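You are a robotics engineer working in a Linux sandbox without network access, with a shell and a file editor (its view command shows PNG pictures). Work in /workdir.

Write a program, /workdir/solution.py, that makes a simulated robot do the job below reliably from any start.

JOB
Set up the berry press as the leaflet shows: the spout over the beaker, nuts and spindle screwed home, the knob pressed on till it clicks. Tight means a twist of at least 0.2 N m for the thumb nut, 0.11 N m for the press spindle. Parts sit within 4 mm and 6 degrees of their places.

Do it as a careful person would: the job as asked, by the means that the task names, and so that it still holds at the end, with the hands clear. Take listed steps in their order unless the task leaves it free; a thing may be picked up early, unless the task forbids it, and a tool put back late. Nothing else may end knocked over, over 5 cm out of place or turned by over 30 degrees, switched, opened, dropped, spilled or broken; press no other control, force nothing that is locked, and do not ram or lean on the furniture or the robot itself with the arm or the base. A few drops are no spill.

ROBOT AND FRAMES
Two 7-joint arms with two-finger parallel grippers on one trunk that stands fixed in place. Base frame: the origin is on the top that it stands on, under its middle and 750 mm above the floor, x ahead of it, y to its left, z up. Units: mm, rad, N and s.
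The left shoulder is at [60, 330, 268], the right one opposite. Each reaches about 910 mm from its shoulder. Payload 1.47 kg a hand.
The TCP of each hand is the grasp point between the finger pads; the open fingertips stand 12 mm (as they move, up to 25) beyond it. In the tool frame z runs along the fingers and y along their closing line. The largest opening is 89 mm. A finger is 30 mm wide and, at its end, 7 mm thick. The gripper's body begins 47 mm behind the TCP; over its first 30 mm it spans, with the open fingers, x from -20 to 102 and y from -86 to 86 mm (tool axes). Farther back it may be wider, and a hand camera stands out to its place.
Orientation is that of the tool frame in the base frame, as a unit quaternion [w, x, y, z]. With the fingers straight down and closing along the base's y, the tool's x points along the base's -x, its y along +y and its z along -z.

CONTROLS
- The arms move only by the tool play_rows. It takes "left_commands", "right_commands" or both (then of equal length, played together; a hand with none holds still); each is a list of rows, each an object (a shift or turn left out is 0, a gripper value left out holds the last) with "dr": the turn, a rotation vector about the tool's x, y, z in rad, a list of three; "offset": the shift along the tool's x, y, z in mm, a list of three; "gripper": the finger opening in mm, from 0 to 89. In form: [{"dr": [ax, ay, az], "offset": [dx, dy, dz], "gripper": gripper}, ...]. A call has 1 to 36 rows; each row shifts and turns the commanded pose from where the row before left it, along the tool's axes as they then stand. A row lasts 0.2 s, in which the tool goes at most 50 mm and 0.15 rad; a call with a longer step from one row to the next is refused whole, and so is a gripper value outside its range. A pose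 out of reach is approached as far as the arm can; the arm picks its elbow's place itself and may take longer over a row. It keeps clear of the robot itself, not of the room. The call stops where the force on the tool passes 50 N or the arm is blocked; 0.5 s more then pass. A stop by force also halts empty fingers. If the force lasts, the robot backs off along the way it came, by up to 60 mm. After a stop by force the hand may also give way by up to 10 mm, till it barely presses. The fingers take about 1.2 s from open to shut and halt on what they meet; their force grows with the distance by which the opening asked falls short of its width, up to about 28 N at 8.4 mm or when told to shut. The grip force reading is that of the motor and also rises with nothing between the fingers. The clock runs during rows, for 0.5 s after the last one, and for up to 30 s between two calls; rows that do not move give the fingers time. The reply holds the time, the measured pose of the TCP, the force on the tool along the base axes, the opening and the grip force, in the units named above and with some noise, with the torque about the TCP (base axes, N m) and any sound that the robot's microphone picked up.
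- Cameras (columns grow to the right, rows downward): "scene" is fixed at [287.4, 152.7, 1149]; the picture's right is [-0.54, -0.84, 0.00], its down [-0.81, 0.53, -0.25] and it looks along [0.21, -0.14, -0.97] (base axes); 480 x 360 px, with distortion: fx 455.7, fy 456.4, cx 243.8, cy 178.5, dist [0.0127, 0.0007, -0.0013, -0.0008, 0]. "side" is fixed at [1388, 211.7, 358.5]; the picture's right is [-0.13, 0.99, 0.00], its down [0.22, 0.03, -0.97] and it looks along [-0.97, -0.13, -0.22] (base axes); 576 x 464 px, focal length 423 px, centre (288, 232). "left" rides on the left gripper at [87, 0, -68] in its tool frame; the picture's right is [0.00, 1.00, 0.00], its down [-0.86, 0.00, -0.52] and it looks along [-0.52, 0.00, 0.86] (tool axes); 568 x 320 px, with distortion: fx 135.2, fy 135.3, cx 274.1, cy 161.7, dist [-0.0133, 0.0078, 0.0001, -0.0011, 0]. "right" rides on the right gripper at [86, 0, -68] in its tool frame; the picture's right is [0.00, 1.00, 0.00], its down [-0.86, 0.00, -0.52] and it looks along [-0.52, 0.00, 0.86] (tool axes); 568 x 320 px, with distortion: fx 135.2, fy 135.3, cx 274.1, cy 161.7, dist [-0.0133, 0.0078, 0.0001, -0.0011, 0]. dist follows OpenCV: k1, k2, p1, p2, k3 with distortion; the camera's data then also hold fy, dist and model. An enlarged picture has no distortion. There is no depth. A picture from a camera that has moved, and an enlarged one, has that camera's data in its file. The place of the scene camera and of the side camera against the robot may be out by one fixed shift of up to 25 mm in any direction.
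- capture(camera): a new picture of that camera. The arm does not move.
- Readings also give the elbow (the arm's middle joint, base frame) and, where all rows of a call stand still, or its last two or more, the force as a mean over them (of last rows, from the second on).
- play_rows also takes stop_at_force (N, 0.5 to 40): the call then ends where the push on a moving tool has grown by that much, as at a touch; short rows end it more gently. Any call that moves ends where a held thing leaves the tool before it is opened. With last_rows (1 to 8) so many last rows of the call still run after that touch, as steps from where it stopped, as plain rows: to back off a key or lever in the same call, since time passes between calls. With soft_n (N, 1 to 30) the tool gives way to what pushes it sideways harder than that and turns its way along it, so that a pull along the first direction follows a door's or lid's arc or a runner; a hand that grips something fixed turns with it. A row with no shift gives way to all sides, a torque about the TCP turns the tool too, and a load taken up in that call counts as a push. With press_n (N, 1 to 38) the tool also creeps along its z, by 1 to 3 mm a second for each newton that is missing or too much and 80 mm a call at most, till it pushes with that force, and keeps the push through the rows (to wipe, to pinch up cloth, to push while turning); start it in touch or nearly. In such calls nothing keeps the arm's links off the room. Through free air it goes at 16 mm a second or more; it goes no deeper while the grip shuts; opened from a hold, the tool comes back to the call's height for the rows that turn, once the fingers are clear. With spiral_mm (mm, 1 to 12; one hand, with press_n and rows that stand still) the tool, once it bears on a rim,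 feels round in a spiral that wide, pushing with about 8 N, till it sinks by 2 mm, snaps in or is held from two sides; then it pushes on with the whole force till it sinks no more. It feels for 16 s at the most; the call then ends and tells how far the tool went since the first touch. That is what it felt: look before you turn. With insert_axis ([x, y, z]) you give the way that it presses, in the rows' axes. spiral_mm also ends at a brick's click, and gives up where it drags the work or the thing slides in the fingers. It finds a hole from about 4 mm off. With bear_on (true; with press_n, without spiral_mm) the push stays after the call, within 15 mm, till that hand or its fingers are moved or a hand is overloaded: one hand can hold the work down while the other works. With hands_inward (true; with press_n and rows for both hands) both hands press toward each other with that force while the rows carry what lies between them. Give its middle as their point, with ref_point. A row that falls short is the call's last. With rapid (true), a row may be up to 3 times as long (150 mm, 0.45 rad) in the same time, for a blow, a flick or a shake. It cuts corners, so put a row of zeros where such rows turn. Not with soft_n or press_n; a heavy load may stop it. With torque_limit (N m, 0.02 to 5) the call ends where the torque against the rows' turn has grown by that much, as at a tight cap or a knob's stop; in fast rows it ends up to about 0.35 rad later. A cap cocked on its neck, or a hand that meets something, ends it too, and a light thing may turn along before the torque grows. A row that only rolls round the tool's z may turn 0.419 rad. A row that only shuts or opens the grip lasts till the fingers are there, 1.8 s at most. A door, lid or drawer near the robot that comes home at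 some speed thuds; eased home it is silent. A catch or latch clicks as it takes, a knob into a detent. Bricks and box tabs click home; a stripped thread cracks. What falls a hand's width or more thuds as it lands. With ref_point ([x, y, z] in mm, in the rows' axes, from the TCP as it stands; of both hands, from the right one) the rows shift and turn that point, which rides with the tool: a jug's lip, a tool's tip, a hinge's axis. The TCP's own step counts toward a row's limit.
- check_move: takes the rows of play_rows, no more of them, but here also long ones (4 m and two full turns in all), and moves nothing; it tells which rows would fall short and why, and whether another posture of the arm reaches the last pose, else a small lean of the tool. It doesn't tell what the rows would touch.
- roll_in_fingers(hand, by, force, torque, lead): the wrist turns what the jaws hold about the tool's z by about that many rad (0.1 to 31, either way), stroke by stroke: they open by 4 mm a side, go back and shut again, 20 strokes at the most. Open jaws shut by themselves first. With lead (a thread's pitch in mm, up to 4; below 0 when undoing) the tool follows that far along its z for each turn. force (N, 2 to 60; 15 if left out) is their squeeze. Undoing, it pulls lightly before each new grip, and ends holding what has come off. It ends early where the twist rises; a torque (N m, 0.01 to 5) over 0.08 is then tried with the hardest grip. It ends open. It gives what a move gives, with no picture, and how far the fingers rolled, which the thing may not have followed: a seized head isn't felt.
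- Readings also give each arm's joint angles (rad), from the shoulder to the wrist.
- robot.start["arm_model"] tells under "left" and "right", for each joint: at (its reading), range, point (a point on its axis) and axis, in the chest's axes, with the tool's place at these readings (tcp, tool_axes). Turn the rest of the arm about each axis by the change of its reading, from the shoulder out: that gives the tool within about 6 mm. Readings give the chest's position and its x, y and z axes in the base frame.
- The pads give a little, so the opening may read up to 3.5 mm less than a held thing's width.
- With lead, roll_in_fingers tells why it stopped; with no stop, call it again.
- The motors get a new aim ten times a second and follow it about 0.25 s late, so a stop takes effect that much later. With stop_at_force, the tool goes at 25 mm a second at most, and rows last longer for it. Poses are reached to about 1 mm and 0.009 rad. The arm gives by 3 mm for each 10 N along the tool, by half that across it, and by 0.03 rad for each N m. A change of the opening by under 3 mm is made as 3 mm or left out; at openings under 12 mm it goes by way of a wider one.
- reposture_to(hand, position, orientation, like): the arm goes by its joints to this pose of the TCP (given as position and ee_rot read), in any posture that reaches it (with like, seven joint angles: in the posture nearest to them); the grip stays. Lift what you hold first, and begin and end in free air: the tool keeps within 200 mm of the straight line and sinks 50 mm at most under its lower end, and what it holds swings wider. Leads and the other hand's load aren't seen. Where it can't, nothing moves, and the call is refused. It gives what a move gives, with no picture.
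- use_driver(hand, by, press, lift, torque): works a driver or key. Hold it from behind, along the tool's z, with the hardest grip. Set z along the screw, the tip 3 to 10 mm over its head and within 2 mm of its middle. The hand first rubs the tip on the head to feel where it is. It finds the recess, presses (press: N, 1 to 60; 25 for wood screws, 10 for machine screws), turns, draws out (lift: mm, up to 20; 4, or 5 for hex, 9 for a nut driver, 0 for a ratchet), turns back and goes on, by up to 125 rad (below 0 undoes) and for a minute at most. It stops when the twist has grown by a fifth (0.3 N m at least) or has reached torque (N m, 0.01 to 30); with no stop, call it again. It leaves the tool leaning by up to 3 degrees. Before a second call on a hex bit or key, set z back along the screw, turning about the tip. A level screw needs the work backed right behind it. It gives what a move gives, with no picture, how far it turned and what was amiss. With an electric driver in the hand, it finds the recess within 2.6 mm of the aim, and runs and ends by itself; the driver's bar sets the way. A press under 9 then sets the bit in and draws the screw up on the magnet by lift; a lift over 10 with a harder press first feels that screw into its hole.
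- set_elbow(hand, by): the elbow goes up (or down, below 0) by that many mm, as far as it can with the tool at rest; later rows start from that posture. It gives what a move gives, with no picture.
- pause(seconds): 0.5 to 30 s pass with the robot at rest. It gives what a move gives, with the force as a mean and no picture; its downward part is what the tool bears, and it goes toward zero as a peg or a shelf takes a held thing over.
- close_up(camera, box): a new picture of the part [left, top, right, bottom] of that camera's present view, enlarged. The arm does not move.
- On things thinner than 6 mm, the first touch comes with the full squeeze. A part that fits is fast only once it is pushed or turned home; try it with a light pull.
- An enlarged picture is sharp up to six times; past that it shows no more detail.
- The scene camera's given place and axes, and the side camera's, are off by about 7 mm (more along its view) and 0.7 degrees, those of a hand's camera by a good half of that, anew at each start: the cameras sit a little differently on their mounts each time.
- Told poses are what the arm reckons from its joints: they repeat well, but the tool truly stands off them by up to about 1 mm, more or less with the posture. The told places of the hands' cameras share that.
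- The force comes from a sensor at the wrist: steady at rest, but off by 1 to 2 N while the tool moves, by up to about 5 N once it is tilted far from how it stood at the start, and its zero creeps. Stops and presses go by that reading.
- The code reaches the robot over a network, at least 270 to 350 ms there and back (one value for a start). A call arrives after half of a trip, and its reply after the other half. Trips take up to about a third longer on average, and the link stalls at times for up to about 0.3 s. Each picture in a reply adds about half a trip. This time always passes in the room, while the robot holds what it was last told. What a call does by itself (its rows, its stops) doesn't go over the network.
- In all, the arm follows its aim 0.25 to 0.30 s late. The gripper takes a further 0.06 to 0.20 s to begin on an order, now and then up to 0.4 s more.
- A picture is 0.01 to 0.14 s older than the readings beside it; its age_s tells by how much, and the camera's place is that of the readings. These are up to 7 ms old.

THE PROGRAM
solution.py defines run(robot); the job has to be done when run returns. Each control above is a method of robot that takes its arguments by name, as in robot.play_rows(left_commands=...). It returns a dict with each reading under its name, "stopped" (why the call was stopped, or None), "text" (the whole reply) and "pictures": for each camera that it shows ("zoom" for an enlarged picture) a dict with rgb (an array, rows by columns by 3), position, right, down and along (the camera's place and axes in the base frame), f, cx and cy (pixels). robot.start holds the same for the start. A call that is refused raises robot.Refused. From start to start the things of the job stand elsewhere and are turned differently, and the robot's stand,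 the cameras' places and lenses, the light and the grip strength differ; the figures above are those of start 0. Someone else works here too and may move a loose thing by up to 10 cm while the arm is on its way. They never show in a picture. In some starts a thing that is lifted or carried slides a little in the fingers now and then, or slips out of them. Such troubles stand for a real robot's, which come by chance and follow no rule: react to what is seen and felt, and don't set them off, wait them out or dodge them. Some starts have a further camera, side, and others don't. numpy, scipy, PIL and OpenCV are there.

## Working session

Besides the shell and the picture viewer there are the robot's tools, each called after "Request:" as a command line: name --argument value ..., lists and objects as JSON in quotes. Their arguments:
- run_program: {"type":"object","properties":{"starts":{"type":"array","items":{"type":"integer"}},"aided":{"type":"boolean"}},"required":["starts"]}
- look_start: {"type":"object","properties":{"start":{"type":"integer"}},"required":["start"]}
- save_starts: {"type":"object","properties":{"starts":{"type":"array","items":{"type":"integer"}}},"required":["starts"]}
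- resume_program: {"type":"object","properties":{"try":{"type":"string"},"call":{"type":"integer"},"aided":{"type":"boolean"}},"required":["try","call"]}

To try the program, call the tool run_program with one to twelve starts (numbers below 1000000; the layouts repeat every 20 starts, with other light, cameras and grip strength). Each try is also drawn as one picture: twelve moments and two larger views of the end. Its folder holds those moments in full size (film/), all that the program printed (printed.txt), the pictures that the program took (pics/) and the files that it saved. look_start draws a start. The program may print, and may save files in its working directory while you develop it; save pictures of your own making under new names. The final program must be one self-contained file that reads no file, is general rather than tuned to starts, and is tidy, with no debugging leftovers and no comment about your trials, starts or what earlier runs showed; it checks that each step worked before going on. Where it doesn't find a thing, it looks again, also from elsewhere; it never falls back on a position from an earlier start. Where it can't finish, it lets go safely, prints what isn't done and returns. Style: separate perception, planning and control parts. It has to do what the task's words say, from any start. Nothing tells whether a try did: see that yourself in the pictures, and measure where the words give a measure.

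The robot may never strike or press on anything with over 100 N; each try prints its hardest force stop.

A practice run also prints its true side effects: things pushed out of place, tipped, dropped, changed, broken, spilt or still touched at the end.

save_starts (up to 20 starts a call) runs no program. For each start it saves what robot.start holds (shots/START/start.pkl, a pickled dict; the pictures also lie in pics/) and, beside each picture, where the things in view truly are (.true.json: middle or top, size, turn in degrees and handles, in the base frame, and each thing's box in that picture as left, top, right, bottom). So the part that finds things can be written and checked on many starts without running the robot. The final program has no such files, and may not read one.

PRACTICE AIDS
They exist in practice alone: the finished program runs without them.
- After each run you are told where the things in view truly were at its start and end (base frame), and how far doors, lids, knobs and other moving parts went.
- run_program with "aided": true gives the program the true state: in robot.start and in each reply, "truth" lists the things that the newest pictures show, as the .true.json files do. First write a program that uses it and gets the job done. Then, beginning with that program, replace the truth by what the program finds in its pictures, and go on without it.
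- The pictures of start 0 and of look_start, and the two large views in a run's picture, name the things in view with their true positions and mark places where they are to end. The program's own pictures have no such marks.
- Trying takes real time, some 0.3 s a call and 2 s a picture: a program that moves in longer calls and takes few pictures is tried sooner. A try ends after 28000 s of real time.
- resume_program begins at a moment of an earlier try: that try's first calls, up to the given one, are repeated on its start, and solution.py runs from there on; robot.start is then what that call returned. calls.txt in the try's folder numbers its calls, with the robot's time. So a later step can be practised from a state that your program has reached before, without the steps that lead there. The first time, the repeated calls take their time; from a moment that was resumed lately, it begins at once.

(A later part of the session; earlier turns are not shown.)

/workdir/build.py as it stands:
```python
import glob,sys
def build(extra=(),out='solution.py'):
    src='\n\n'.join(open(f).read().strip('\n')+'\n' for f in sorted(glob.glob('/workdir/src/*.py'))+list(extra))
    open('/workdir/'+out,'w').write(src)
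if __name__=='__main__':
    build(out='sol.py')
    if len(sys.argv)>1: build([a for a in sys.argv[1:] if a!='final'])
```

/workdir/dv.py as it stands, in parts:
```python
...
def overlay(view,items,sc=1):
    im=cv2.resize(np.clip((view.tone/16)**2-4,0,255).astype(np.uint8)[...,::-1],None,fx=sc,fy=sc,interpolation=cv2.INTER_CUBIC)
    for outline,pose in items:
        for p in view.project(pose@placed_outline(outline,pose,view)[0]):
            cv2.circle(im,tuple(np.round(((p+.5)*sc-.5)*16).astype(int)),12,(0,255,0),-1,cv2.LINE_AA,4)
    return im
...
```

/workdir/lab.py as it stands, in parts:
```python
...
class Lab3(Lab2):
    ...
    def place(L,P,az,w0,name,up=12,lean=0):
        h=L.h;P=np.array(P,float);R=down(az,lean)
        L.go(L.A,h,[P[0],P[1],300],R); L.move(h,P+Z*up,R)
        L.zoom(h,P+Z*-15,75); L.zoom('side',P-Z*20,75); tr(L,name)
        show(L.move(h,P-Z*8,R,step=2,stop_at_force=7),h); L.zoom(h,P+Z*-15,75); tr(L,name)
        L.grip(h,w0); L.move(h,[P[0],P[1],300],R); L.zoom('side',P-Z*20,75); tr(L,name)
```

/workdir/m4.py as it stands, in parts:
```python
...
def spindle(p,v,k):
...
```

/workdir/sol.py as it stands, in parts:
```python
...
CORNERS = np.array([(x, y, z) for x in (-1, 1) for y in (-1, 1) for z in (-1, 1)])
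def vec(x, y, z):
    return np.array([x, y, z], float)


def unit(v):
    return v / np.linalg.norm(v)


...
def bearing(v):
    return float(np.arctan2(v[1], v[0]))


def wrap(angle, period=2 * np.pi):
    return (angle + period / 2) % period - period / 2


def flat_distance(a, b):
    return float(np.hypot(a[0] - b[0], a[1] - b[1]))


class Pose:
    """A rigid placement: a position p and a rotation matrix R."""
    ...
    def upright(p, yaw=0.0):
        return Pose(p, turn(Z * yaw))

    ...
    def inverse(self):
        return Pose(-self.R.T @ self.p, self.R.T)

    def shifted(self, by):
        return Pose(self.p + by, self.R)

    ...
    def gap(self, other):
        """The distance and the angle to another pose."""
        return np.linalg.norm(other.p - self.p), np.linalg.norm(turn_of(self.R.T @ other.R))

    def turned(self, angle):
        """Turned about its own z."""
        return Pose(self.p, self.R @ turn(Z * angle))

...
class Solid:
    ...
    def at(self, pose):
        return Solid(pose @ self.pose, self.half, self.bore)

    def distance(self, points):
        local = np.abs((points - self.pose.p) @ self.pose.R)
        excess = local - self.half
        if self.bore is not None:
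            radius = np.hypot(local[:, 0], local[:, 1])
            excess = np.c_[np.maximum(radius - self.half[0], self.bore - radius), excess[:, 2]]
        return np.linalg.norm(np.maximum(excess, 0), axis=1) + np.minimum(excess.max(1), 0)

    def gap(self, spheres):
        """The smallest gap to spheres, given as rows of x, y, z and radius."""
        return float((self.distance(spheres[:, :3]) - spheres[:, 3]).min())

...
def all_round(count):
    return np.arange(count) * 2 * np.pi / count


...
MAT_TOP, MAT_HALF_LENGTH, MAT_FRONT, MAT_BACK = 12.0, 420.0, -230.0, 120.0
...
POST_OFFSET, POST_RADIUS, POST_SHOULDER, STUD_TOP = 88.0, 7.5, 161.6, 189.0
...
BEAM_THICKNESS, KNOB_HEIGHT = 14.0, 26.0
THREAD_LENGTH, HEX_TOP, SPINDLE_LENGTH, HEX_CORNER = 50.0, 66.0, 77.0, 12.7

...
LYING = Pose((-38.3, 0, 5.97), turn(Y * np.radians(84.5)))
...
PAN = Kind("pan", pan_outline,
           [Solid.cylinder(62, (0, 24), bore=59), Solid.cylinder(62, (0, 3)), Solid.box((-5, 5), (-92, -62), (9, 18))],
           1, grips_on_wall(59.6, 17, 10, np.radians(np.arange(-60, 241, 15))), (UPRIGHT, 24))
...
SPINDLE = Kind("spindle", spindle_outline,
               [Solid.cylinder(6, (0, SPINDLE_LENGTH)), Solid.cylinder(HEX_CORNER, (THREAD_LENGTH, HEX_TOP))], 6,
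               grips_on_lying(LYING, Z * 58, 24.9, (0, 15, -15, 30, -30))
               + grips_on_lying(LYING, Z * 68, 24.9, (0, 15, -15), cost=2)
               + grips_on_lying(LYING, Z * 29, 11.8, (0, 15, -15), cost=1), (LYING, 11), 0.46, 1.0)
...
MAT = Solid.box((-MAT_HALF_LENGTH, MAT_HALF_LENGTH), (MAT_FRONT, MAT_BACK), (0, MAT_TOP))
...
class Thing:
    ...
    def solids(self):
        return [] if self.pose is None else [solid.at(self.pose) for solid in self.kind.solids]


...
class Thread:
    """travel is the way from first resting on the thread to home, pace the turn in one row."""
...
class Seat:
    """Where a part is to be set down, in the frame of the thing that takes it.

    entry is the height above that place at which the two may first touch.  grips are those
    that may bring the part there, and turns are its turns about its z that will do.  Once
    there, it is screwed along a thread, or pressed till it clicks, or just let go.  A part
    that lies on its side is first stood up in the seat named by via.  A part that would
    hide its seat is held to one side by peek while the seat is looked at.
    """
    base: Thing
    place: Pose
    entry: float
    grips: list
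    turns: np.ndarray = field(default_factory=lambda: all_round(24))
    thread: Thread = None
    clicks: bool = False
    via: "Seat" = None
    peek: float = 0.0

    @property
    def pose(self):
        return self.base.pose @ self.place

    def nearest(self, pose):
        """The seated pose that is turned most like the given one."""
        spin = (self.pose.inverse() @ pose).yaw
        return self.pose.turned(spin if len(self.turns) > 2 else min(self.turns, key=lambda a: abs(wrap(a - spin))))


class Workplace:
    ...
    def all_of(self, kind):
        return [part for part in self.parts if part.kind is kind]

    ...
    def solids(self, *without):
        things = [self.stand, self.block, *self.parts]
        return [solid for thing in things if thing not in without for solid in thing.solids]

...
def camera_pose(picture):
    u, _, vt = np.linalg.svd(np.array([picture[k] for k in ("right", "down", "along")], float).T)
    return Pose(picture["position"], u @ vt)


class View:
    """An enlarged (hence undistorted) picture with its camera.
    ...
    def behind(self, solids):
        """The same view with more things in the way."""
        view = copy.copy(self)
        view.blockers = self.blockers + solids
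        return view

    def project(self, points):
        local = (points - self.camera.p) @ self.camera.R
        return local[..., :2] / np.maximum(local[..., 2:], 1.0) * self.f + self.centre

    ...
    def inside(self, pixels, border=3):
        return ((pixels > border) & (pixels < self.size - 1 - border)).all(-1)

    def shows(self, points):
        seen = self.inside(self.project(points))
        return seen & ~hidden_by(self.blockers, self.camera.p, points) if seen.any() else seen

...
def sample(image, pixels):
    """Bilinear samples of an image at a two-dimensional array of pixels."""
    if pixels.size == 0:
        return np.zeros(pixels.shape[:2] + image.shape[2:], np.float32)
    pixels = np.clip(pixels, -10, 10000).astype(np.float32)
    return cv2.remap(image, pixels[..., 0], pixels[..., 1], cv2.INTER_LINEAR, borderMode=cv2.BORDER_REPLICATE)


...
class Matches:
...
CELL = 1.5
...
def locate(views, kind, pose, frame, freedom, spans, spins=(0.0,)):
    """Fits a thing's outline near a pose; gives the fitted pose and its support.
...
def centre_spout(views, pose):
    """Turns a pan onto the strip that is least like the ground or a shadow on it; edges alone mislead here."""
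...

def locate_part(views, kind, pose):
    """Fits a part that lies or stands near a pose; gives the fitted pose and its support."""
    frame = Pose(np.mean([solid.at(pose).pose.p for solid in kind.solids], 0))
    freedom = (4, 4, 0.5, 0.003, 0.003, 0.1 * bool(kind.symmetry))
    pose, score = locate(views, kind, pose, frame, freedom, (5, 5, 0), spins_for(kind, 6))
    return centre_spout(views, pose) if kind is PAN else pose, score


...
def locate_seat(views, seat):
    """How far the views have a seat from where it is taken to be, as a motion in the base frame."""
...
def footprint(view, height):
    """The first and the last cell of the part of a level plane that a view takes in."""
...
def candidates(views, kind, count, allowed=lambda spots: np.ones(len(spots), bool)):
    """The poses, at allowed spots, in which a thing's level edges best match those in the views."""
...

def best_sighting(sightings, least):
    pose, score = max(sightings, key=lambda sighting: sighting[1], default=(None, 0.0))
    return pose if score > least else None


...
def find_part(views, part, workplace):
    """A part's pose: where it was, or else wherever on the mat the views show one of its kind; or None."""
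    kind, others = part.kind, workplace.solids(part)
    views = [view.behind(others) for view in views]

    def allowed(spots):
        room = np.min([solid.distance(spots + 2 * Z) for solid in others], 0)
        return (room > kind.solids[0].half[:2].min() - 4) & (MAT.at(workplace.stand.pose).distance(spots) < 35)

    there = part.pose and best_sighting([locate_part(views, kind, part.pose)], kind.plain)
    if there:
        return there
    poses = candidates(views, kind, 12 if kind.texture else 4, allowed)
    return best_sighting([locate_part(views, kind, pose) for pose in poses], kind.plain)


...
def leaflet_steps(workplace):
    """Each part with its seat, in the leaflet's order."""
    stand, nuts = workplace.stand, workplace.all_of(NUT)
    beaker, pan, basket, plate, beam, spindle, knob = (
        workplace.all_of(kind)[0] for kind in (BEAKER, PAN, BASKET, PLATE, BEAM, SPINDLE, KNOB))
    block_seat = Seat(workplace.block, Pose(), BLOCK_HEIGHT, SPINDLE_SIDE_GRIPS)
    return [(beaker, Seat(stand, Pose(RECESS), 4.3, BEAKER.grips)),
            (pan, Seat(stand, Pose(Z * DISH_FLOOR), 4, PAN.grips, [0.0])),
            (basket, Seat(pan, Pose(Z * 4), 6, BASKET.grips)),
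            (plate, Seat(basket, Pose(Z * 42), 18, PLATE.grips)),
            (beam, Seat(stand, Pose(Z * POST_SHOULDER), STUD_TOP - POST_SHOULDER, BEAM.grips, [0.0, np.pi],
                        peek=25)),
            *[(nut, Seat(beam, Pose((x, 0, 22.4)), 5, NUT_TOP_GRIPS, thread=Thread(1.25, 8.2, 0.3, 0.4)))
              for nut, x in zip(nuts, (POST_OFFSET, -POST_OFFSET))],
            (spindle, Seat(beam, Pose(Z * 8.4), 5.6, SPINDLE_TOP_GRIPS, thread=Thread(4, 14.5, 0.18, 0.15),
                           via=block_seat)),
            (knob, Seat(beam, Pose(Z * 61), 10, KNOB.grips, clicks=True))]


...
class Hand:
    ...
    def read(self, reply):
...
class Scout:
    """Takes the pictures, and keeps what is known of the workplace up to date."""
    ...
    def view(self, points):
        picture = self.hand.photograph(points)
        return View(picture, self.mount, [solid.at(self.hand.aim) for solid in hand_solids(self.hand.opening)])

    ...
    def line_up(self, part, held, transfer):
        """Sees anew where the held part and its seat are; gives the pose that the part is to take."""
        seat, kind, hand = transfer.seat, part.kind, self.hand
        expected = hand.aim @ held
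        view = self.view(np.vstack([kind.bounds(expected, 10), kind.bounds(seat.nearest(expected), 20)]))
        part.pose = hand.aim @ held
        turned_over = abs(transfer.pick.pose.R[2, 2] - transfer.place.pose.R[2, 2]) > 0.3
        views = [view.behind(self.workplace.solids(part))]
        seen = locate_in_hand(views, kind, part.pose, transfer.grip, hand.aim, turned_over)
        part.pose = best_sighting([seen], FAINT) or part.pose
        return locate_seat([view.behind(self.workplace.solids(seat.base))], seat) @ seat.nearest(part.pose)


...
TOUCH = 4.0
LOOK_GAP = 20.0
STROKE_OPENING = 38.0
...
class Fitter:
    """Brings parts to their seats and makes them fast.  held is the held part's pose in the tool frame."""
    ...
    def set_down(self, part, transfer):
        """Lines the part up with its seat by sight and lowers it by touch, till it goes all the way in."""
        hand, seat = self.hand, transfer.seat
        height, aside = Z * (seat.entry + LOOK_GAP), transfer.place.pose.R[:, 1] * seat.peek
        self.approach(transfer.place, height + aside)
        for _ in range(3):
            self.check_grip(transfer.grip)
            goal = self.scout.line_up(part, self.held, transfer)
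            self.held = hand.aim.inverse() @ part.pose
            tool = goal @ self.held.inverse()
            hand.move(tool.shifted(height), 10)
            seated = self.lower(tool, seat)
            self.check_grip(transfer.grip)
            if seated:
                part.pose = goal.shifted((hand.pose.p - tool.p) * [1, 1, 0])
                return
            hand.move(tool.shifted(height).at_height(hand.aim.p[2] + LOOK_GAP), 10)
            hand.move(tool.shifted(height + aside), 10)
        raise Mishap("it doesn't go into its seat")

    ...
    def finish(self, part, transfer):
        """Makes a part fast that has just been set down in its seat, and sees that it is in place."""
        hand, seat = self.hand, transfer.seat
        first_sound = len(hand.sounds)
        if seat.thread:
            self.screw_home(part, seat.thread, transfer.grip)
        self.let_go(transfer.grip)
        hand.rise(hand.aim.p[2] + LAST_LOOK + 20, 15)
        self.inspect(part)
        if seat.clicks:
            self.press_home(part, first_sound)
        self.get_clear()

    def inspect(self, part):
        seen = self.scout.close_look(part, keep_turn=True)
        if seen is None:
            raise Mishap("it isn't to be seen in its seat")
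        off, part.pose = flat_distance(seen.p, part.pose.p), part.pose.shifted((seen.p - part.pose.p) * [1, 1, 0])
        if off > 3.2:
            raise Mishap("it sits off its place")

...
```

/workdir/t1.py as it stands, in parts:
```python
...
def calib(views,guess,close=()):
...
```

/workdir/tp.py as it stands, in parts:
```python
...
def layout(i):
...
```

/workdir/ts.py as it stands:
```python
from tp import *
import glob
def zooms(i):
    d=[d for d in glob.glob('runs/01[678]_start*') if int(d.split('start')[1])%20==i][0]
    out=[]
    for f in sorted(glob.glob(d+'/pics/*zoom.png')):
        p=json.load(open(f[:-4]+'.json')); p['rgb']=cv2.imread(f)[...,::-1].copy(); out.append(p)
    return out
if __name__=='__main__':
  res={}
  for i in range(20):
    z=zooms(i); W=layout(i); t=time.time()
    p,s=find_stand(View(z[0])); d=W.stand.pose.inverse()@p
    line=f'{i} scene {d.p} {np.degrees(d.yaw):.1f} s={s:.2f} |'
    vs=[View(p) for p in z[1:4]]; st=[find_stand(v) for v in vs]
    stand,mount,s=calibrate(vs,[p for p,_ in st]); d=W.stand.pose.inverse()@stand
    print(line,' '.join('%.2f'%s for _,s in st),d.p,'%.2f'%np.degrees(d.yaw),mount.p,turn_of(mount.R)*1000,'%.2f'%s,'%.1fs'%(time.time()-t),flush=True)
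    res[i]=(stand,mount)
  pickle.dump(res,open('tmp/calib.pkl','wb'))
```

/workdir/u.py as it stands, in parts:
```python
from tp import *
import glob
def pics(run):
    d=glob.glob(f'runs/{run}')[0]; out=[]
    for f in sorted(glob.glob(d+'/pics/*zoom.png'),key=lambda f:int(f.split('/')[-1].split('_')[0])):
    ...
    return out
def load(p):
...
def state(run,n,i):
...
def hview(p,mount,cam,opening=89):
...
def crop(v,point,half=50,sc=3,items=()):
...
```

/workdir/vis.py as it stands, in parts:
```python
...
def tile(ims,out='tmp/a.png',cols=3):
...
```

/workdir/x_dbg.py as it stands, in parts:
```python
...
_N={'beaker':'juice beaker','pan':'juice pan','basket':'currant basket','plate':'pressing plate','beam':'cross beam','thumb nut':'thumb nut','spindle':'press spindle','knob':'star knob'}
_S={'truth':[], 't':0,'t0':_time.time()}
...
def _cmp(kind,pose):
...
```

```bash
cd /workdir && cat > a.py <<'E'
from u import *
from ts import zooms
C=pickle.load(open('tmp/calib.pkl','rb'))
PITCH=4
def ripple(view, points):
    pixels = view.project(points)
    image = cv2.GaussianBlur(sample(view.tone, pixels).mean(2), (1, 0), 0, sigmaY=SY)
    fine = (image - cv2.GaussianBlur(image, (0, 1), 1.5)) * view.inside(pixels, 4)
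    phase = (2 * np.pi / PITCH * np.arange(image.shape[1])).astype(np.float32)
    waves = cv2.GaussianBlur(np.dstack([fine * np.cos(phase), fine * np.sin(phase), fine ** 2]), (0, 1), SX)
    share = 2 * (waves[..., 0] ** 2 + waves[..., 1] ** 2) / (waves[..., 2] + (FL * view.grain) ** 2)
    return cv2.blur(share**PW, (41, 5))
def test(name,vs,T,W):
    sp=T.all_of(SPINDLE)[0]; c=sp.pose@(Z*25); tr=[]; fa=[]; others=T.solids(sp); t=time.time()
    for v in vs:
      low, high = (np.array(footprint(v, MAT_TOP + 11)) * CELL); best=(0,0,0)
      for y in all_round(36)[:18]:
        F=Pose.upright(np.r_[(low+high)/2,MAT_TOP+11],y); h=np.abs(F.R[:2,:2]).T@(high-low)/2
        xs,ys=np.meshgrid(np.arange(-h[0],h[0]),np.arange(-h[1],h[1])); P=F@np.dstack([xs,ys,0*xs])
        s=ripple(v,P); r,cc=np.nonzero((s==cv2.dilate(s,np.ones((21,21))))&(s>.03)); sp_=P[r,cc]*[1,1,0]+Z*12
        if not len(r): continue
        ok=(np.min([o.distance(sp_+2*Z) for o in others],0)>2)&(MAT.at(T.stand.pose).distance(sp_)<35)&v.behind(others).shows(P[r,cc])
        for k in np.nonzero(ok)[0]:
            d=flat_distance(sp_[k],c)
            if d<30: best=max(best,(s[r[k],cc[k]],d,np.degrees(wrap(y-bearing(sp.pose.R[:,2]),np.pi))))
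            else: fa.append((s[r[k],cc[k]],(T.stand.pose.inverse()@sp_[k])[:2].round()))
      if best[0]: tr.append('%.2f(%.0f,%.0f°)'%best)
    print(name,*tr,'false %.2f'%max(fa,key=lambda f:f[0])[0],max(fa,key=lambda f:f[0])[1],'%.1fs'%(time.time()-t))
FL,SX,SY,PW=map(float,sys.argv[1:])
for i in range(20):
    z=zooms(i); T=layout(i); stand,mount=C[i]
    test(i,[View(p,mount) for p in z[4:]],T,T)
R='021_start12'; z=pics(R); W,P,m,cam=state(R,0,12); T=layout(12)
for a,b in ((4,10),(10,20),(20,36)): test(R,[hview(p,m,cam) for p in z[a:b]],T,W)
E
(python3 a.py 0.7 5 0.8 2 > tmp/o1 & python3 a.py 0.35 5 0.8 2 > tmp/o2; wait); paste tmp/o1 tmp/o2
```

```text
0 0.33(4,-1°) 0.44(5,-11°) false 0.06 [-112. -160.] 6.4s	0 0.38(5,-1°) 0.46(5,-11°) false 0.13 [-119. -167.] 7.8s
1 0.27(5,12°) 0.60(5,2°) false 0.06 [ -61. -177.] 6.9s	1 0.33(5,12°) 0.61(5,2°) false 0.14 [-360.  -56.] 6.3s
2 0.53(5,6°) 0.47(5,6°) false 0.08 [ 122. -239.] 7.7s	2 0.54(5,6°) 0.48(5,6°) false 0.09 [415. -69.] 6.7s
3 0.49(1,-1°) 0.54(4,-1°) false 0.04 [199. 127.] 10.8s	3 0.51(1,-1°) 0.60(5,-1°) false 0.07 [  84. -135.] 9.0s
4 0.54(5,0°) 0.63(4,0°) false 0.04 [-116.  155.] 11.3s	4 0.56(5,0°) 0.67(5,0°) false 0.08 [-159.  -18.] 11.9s
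5 0.47(10,-5°) 0.55(3,5°) false 0.15 [-181. -163.] 9.3s	5 0.50(9,-5°) 0.57(3,5°) false 0.16 [-181. -160.] 10.5s
6 0.56(4,-1°) 0.45(6,-1°) false 0.04 [-233.  -99.] 9.9s	6 0.60(5,-1°) 0.51(7,-1°) false 0.07 [ 183. -240.] 10.2s
7 0.21(20,13°) 0.12(19,13°) 0.21(8,3°) false 0.07 [-151.  154.] 7.9s	7 0.21(20,13°) 0.12(19,13°) 0.25(8,3°) false 0.07 [-151.  154.] 7.7s
8 0.60(3,3°) 0.39(5,3°) false 0.05 [  87. -236.] 7.8s	8 0.62(3,3°) 0.41(4,3°) false 0.08 [114. -91.] 8.7s
9 0.49(6,-3°) 0.40(9,-3°) false 0.05 [-344.  -37.] 6.8s	9 0.50(6,-3°) 0.42(8,-3°) false 0.07 [-333.  -38.] 7.4s
10 0.51(7,3°) false 0.05 [ 134. -235.] 9.1s	10 0.55(4,3°) false 0.06 [-288. -235.] 9.1s
11 0.41(6,-3°) false 0.05 [ -90. -194.] 9.5s	11 0.45(8,-3°) false 0.10 [ 130. -235.] 8.9s
12 0.31(5,-2°) 0.05(23,-72°) false 0.05 [186. 127.] 8.3s	12 0.35(9,8°) 0.05(23,-82°) false 0.08 [-194. -237.] 8.9s
13 0.30(10,6°) 0.39(5,6°) false 0.05 [-35.  98.] 8.9s	13 0.32(10,6°) 0.43(6,6°) false 0.07 [ 113. -206.] 9.1s
14 0.65(1,5°) 0.57(7,5°) false 0.10 [-151. -141.] 8.7s	14 0.65(1,5°) 0.60(7,5°) false 0.12 [-152. -144.] 7.3s
15 0.62(4,-4°) false 0.05 [38. 97.] 8.3s	15 0.65(4,-4°) false 0.07 [ 386. -237.] 8.8s
16 0.49(11,-3°) 0.49(10,-3°) false 0.05 [-234.  -90.] 6.7s	16 0.50(10,-3°) 0.52(10,-3°) false 0.07 [  42. -215.] 7.2s
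17 0.27(6,-5°) false 0.04 [-125. -237.] 7.9s	17 0.30(6,-5°) false 0.06 [ 181. -238.] 7.6s
18 0.54(3,-7°) false 0.05 [402.  83.] 8.2s	18 0.56(3,-7°) false 0.08 [402.  83.] 9.5s
19 0.53(2,-8°) 0.69(3,2°) false 0.04 [-147.  153.] 7.3s	19 0.57(2,-8°) 0.71(3,2°) false 0.06 [ 203. -218.] 7.5s
021_start12 0.51(1,-2°) false 0.11 [-261. -119.] 9.8s	021_start12 0.54(1,-2°) false 0.11 [-259. -117.] 8.8s
021_start12 0.64(1,-2°) 0.68(4,-2°) 0.42(7,8°) false 0.11 [ 64. 149.] 12.6s	021_start12 0.66(1,-2°) 0.69(4,-2°) 0.44(7,8°) false 0.21 [ 46. 148.] 12.6s
021_start12 0.05(30,18°) 0.67(3,-2°) false 0.09 [-186.  149.] 23.6s	021_start12 0.05(30,18°) 0.69(3,-2°) false 0.10 [ 119. -105.] 24.2s
```

```bash
cd /workdir && cat > a.py <<'E'
from u import *
ims=[]
for R,i in (('021_start1',1),('021_start12',12)):
    z=pics(R); W,P,m,cam=state(R,4,i)
    for p in z:
        t=camera_pose(p)@cam.inverse()
        if flat_distance(t.p,W.stand.pose.p)<80 and 205<t.p[2]<228:
            v=hview(p,m,cam,26 if i==1 else 39); print(p['file'],t.p)
            ims.append(overlay(v,[(studs_outline,W.stand.pose)]))
tile(ims[:6],cols=2)
E
python3 a.py
```

```text
runs/021_start1/pics/123_zoom.png [395.71 111.3  205.23]
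runs/021_start1/pics/150_zoom.png [387.73  73.37 220.82]
runs/021_start12/pics/173_zoom.png [389.75  66.34 219.48]
```

View /workdir/tmp/a.png

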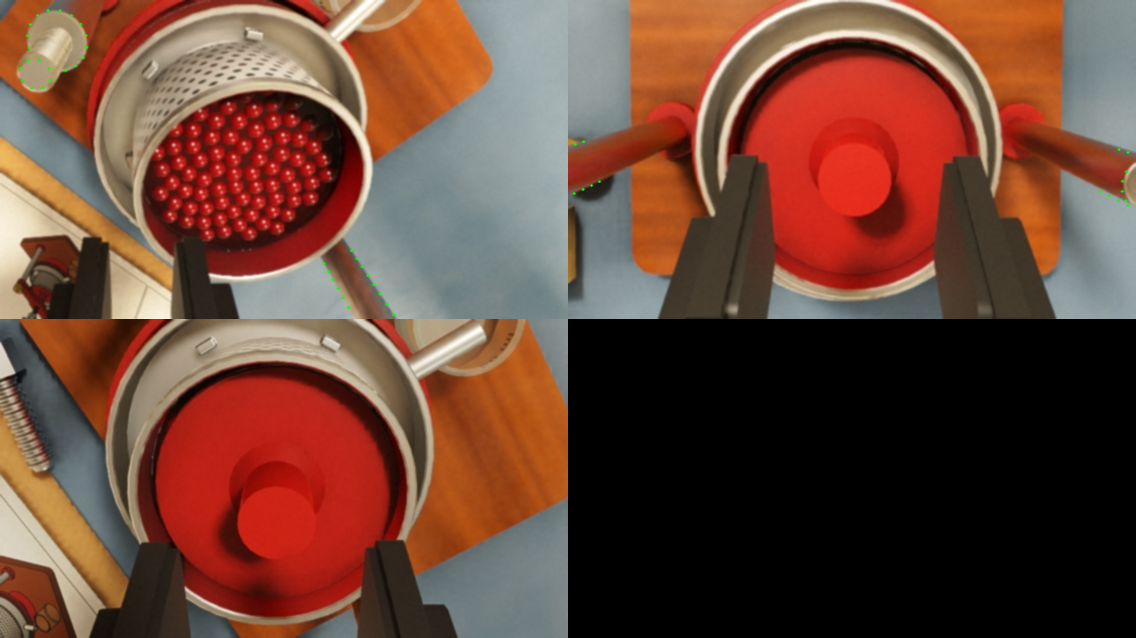

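```bash
cd /workdir && cat > a.py <<'E'
from u import *
ims=[]
for R,i in (('021_start1',1),('021_start12',12)):
    z=pics(R); W,P,m,cam=state(R,4,i); beam,seat=leaflet_steps(W)[4]
    for p in z:
        t=camera_pose(p)@cam.inverse()
        if flat_distance(t.p,W.stand.pose.p)<80 and 228<t.p[2]<240:
            v=hview(p,m,cam,26 if i==1 else 39); print(p['file'],t.p)
            ims.append(overlay(v,[(studs_outline,W.stand.pose)]))
tile(ims[:6],cols=2)
E
python3 a.py
```

```text
runs/021_start1/pics/167_zoom.png [449.    86.66 235.73]
runs/021_start12/pics/190_zoom.png [414.04  54.39 234.62]
```

View /workdir/tmp/a.png

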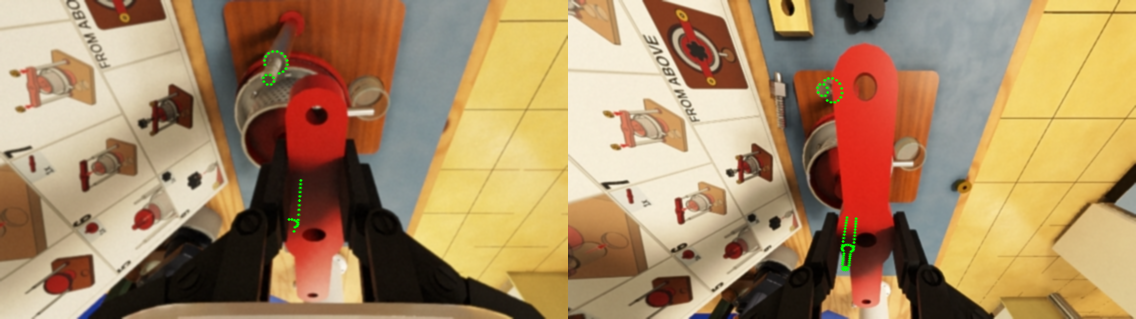

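```bash
cd /workdir && cat > ed.py <<'E'
def sub(f,a,b,n=1):
    p='/workdir/src/'+f+'.py'; s=open(p).read(); assert s.count(a)>=1,(f,a); assert n!=1 or s.count(a)==1,(f,a,s.count(a)); open(p,'w').write(s.replace(a,b))
E
cat > a.py <<'E'
from ed import sub
sub('15_shapes','THREAD_LENGTH, HEX_TOP, SPINDLE_LENGTH, HEX_CORNER = 50.0, 66.0, 77.0, 12.7','SPINDLE_PITCH, THREAD_LENGTH, HEX_TOP, SPINDLE_LENGTH, HEX_CORNER = 4.0, 50.0, 66.0, 77.0, 12.7')
sub('25_find','''def locate_part(views, kind, pose):''','''def ripple(view, points):
    """How purely the brightness ripples with the spindle's pitch, along the rows of a 1 mm grid of points."""
    pixels = view.project(points)
    image = cv2.GaussianBlur(sample(view.tone, pixels).mean(2), (1, 0), 0, sigmaY=0.8)
    fine = (image - cv2.GaussianBlur(image, (0, 1), 1.5)) * view.inside(pixels, 4)
    phase = 2 * np.pi / SPINDLE_PITCH * np.arange(image.shape[1], dtype=np.float32)
    waves = cv2.GaussianBlur(np.dstack([fine * np.cos(phase), fine * np.sin(phase), fine ** 2]), (0, 1), 5)
    share = 2 * (waves[..., 0] ** 2 + waves[..., 1] ** 2) / (waves[..., 2] + (0.7 * view.grain) ** 2)
    return cv2.blur(share ** 2, (41, 5))


def grid(frame, half_x, half_y):
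    """Points 1 mm apart in a frame's xy plane."""
    xs, ys = np.meshgrid(np.arange(-half_x, half_x + 1), np.arange(-half_y, half_y + 1))
    return frame @ np.dstack([xs, ys, 0 * xs])


def thread_support(view, spindle):
    """The ripple on the side of a spindle's thread that faces the camera."""
    middle, axis = spindle @ (Z * THREAD_LENGTH / 2), spindle.R[:, 2]
    across = unit(np.cross(view.camera.p - middle, axis))
    frame = Pose(middle, np.c_[axis, across, np.cross(axis, across)]) @ Pose(Z * 5)
    return float(ripple(view, grid(frame, 21, 3))[3, 21])


def locate_part(views, kind, pose):''')
sub('25_find','''    return centre_spout(views, pose) if kind is PAN else pose, score
''','''    if kind is SPINDLE:
        score += 0.5 * max(thread_support(view, pose) for view in views)
    return centre_spout(views, pose) if kind is PAN else pose, score
''')
sub('25_find','''def best_sighting(''','''def spindle_candidates(views, allowed):
    """The shiny spindle has poor edges, so it is sought by the ripple of its thread."""
    found = []
    for view in views:
        low, high = np.array(footprint(view, MAT_TOP + 11)) * CELL
        for yaw in all_round(36)[:18]:
            frame = Pose.upright(np.r_[(low + high) / 2, MAT_TOP + 11], yaw)
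            points = grid(frame, *np.abs(frame.R[:2, :2]).T @ (high - low) / 2)
            strength = ripple(view, points)
            peaks = (strength == cv2.dilate(strength, np.ones((21, 21)))) & (strength > 0.12)
            spots = points[peaks] - 11 * Z
            free = allowed(spots) & view.shows(points[peaks])
            found += [(peak, view, Pose.upright(spot, yaw)) for peak, spot in zip(strength[peaks][free], spots[free])]
    for _, view, frame in sorted(found, key=lambda entry: -entry[0])[:5]:
        for way in (frame, frame.turned(np.pi)):
            pose = way @ Pose(13 * X) @ LYING
            yield locate([view], SPINDLE, pose, way, (3, 3, 0, 0, 0, 0.1), (14, 4, 0), np.arange(-4, 5) * 0.05)[0]


def best_sighting(''')
sub('25_find','''    poses = candidates(views, kind, 12 if kind.texture else 4, allowed)''','''    poses = spindle_candidates(views, allowed) if kind is SPINDLE else candidates(views, kind, 4, allowed)''')
sub('17_things','''is first stood up in the seat named by via.  A part that would
    hide its seat is held to one side by peek while the seat is looked at.''','''is first stood up in the seat named by via.  pegs are the points
    of the seat that the held part would hide; it is held to one side while they are looked at.''')
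sub('17_things','    peek: float = 0.0','    pegs: tuple = ()')
sub('30_plan','''                        peek=25)),''','''                        pegs=(vec(-POST_OFFSET, 0, 12), vec(POST_OFFSET, 0, 12)))),''')
sub('30_plan','Thread(4, 14.5','Thread(SPINDLE_PITCH, 14.5')
sub('60_job','transfer.place.pose.R[:, 1] * seat.peek','transfer.place.pose.R[:, 1] * PEEK * bool(seat.pegs)')
sub('60_job','LOOK_GAP = 20.0','LOOK_GAP, PEEK = 20.0, 30.0')
sub('50_scout','''        return locate_seat(''','''        if seat.pegs:
            peg = min(seat.pose @ seat.pegs, key=lambda point: np.linalg.norm(point - view.camera.p))
            view = self.view(peg + 22 * CORNERS)
        return locate_seat(''')
sub('60_job','''        self.inspect(part)
''','''        if not seat.thread:
            self.inspect(part, seat)
''')
sub('60_job','''    def inspect(self, part):''','''    def inspect(self, part, seat):''')
sub('60_job','''        off, part.pose = flat_distance(seen.p, part.pose.p), part.pose.shifted((seen.p - part.pose.p) * [1, 1, 0])
        if off > 3.2:
''','''        part.pose = part.pose.shifted((seen.p - part.pose.p) * [1, 1, 0])
        if flat_distance(seen.p, seat.pose.p) > 3.2:
''')
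E
python3 a.py && python3 build.py && cat > a.py <<'E'
from u import *
from ts import zooms
C=pickle.load(open('tmp/calib.pkl','rb'))
def test(n,vs,T):
    part=T.all_of(SPINDLE)[0]; e=part.pose; part.pose=None; t=time.time()
    p=find_part(vs,part,T); part.pose=e
    print(n,'NONE' if p is None else '%.1f %.1f° s%.2f'%(flat_distance(p@(Z*58),e@(Z*58)),np.degrees(p.gap(e)[1]),locate_part([v.behind(T.solids(part)) for v in vs],SPINDLE,p)[1]),'%.0fs'%(time.time()-t),end=' | ',flush=True)
for i in range(int(sys.argv[1]),20,2):
    z=zooms(i); stand,mount=C[i]; test(i,[View(p,mount) for p in z[4:]],layout(i))
if sys.argv[1]=='0':
  R='021_start12'; z=pics(R); W,P,m,cam=state(R,0,12)
  for a,b in ((4,10),(10,20)): test(R,[hview(p,m,cam) for p in z[a:b]],layout(12))
E
(python3 a.py 0 > tmp/o1 2>&1 & python3 a.py 1 > tmp/o2 2>&1; wait); cat tmp/o1; echo; cat tmp/o2
```

```text
0 1.5 0.4° s0.71 13s | 2 0.9 0.8° s0.73 15s | 4 1.3 0.4° s0.87 16s | 6 0.8 1.9° s0.95 15s | 8 1.4 2.1° s0.95 15s | 10 1.8 2.8° s0.67 11s | 12 0.8 0.5° s0.77 14s | 14 0.7 2.4° s0.91 15s | 16 1.3 0.1° s0.80 13s | 18 1.1 1.1° s1.02 13s | 021_start12 1.9 0.2° s0.66 16s | 021_start12 0.2 2.2° s0.85 23s | 
1 1.4 1.1° s0.94 16s | 3 1.6 1.1° s0.88 17s | 5 0.6 0.2° s0.74 14s | 7 0.8 0.0° s0.61 16s | 9 1.7 0.6° s0.80 15s | 11 1.8 0.4° s0.72 12s | 13 1.2 0.6° s0.81 13s | 15 0.7 0.1° s0.94 14s | 17 0.8 0.7° s0.68 11s | 19 0.4 3.3° s0.97 14s | 
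```

```bash
cd /workdir && cat > a.py <<'E'
from ed import sub
sub('17_things','(LYING, 11), 0.46, 1.0)','(LYING, 11), 0.52, 1.0)')
sub('25_find','''    there = part.pose and best_sighting([locate_part(views, kind, part.pose)], kind.plain)
    if there:
        return there
    poses = spindle_candidates(views, allowed) if kind is SPINDLE else candidates(views, kind, 4, allowed)
    return best_sighting([locate_part(views, kind, pose) for pose in poses], kind.plain)
''','''    sightings = [locate_part(views, kind, part.pose)] if part.pose else []
    if best_sighting(sightings, kind.plain + 0.2) is None:
        poses = spindle_candidates(views, allowed) if kind is SPINDLE else candidates(views, kind, 4, allowed)
        sightings += [locate_part(views, kind, pose) for pose in poses]
    return best_sighting(sightings, kind.plain)
''')
E
python3 a.py && cat >> x_dbg.py <<'E'
_rc=Fitter.recover
def _rcv(self,part,transfer):
    print('  RECOVER t',_S['t'],'tcp',self.hand.pose.p,'w',self.hand.opening,'was',None if part.pose is None else part.pose.p)
    _rc(self,part,transfer)
Fitter.recover=_rcv
_se=Scout.search
def _sea(self,part):
    try: _se(self,part)
    finally: print('  SEARCHED',None if part.pose is None else (part.pose.p,_cmp(part.kind,part.pose)),'TRUE',[(t['centre'],t['tilt']) for t in _S['truth'] if t['name']==_N[part.kind.name]])
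Scout.search=_sea
E
python3 build.py x_dbg.py
```

```text
(no output)
```

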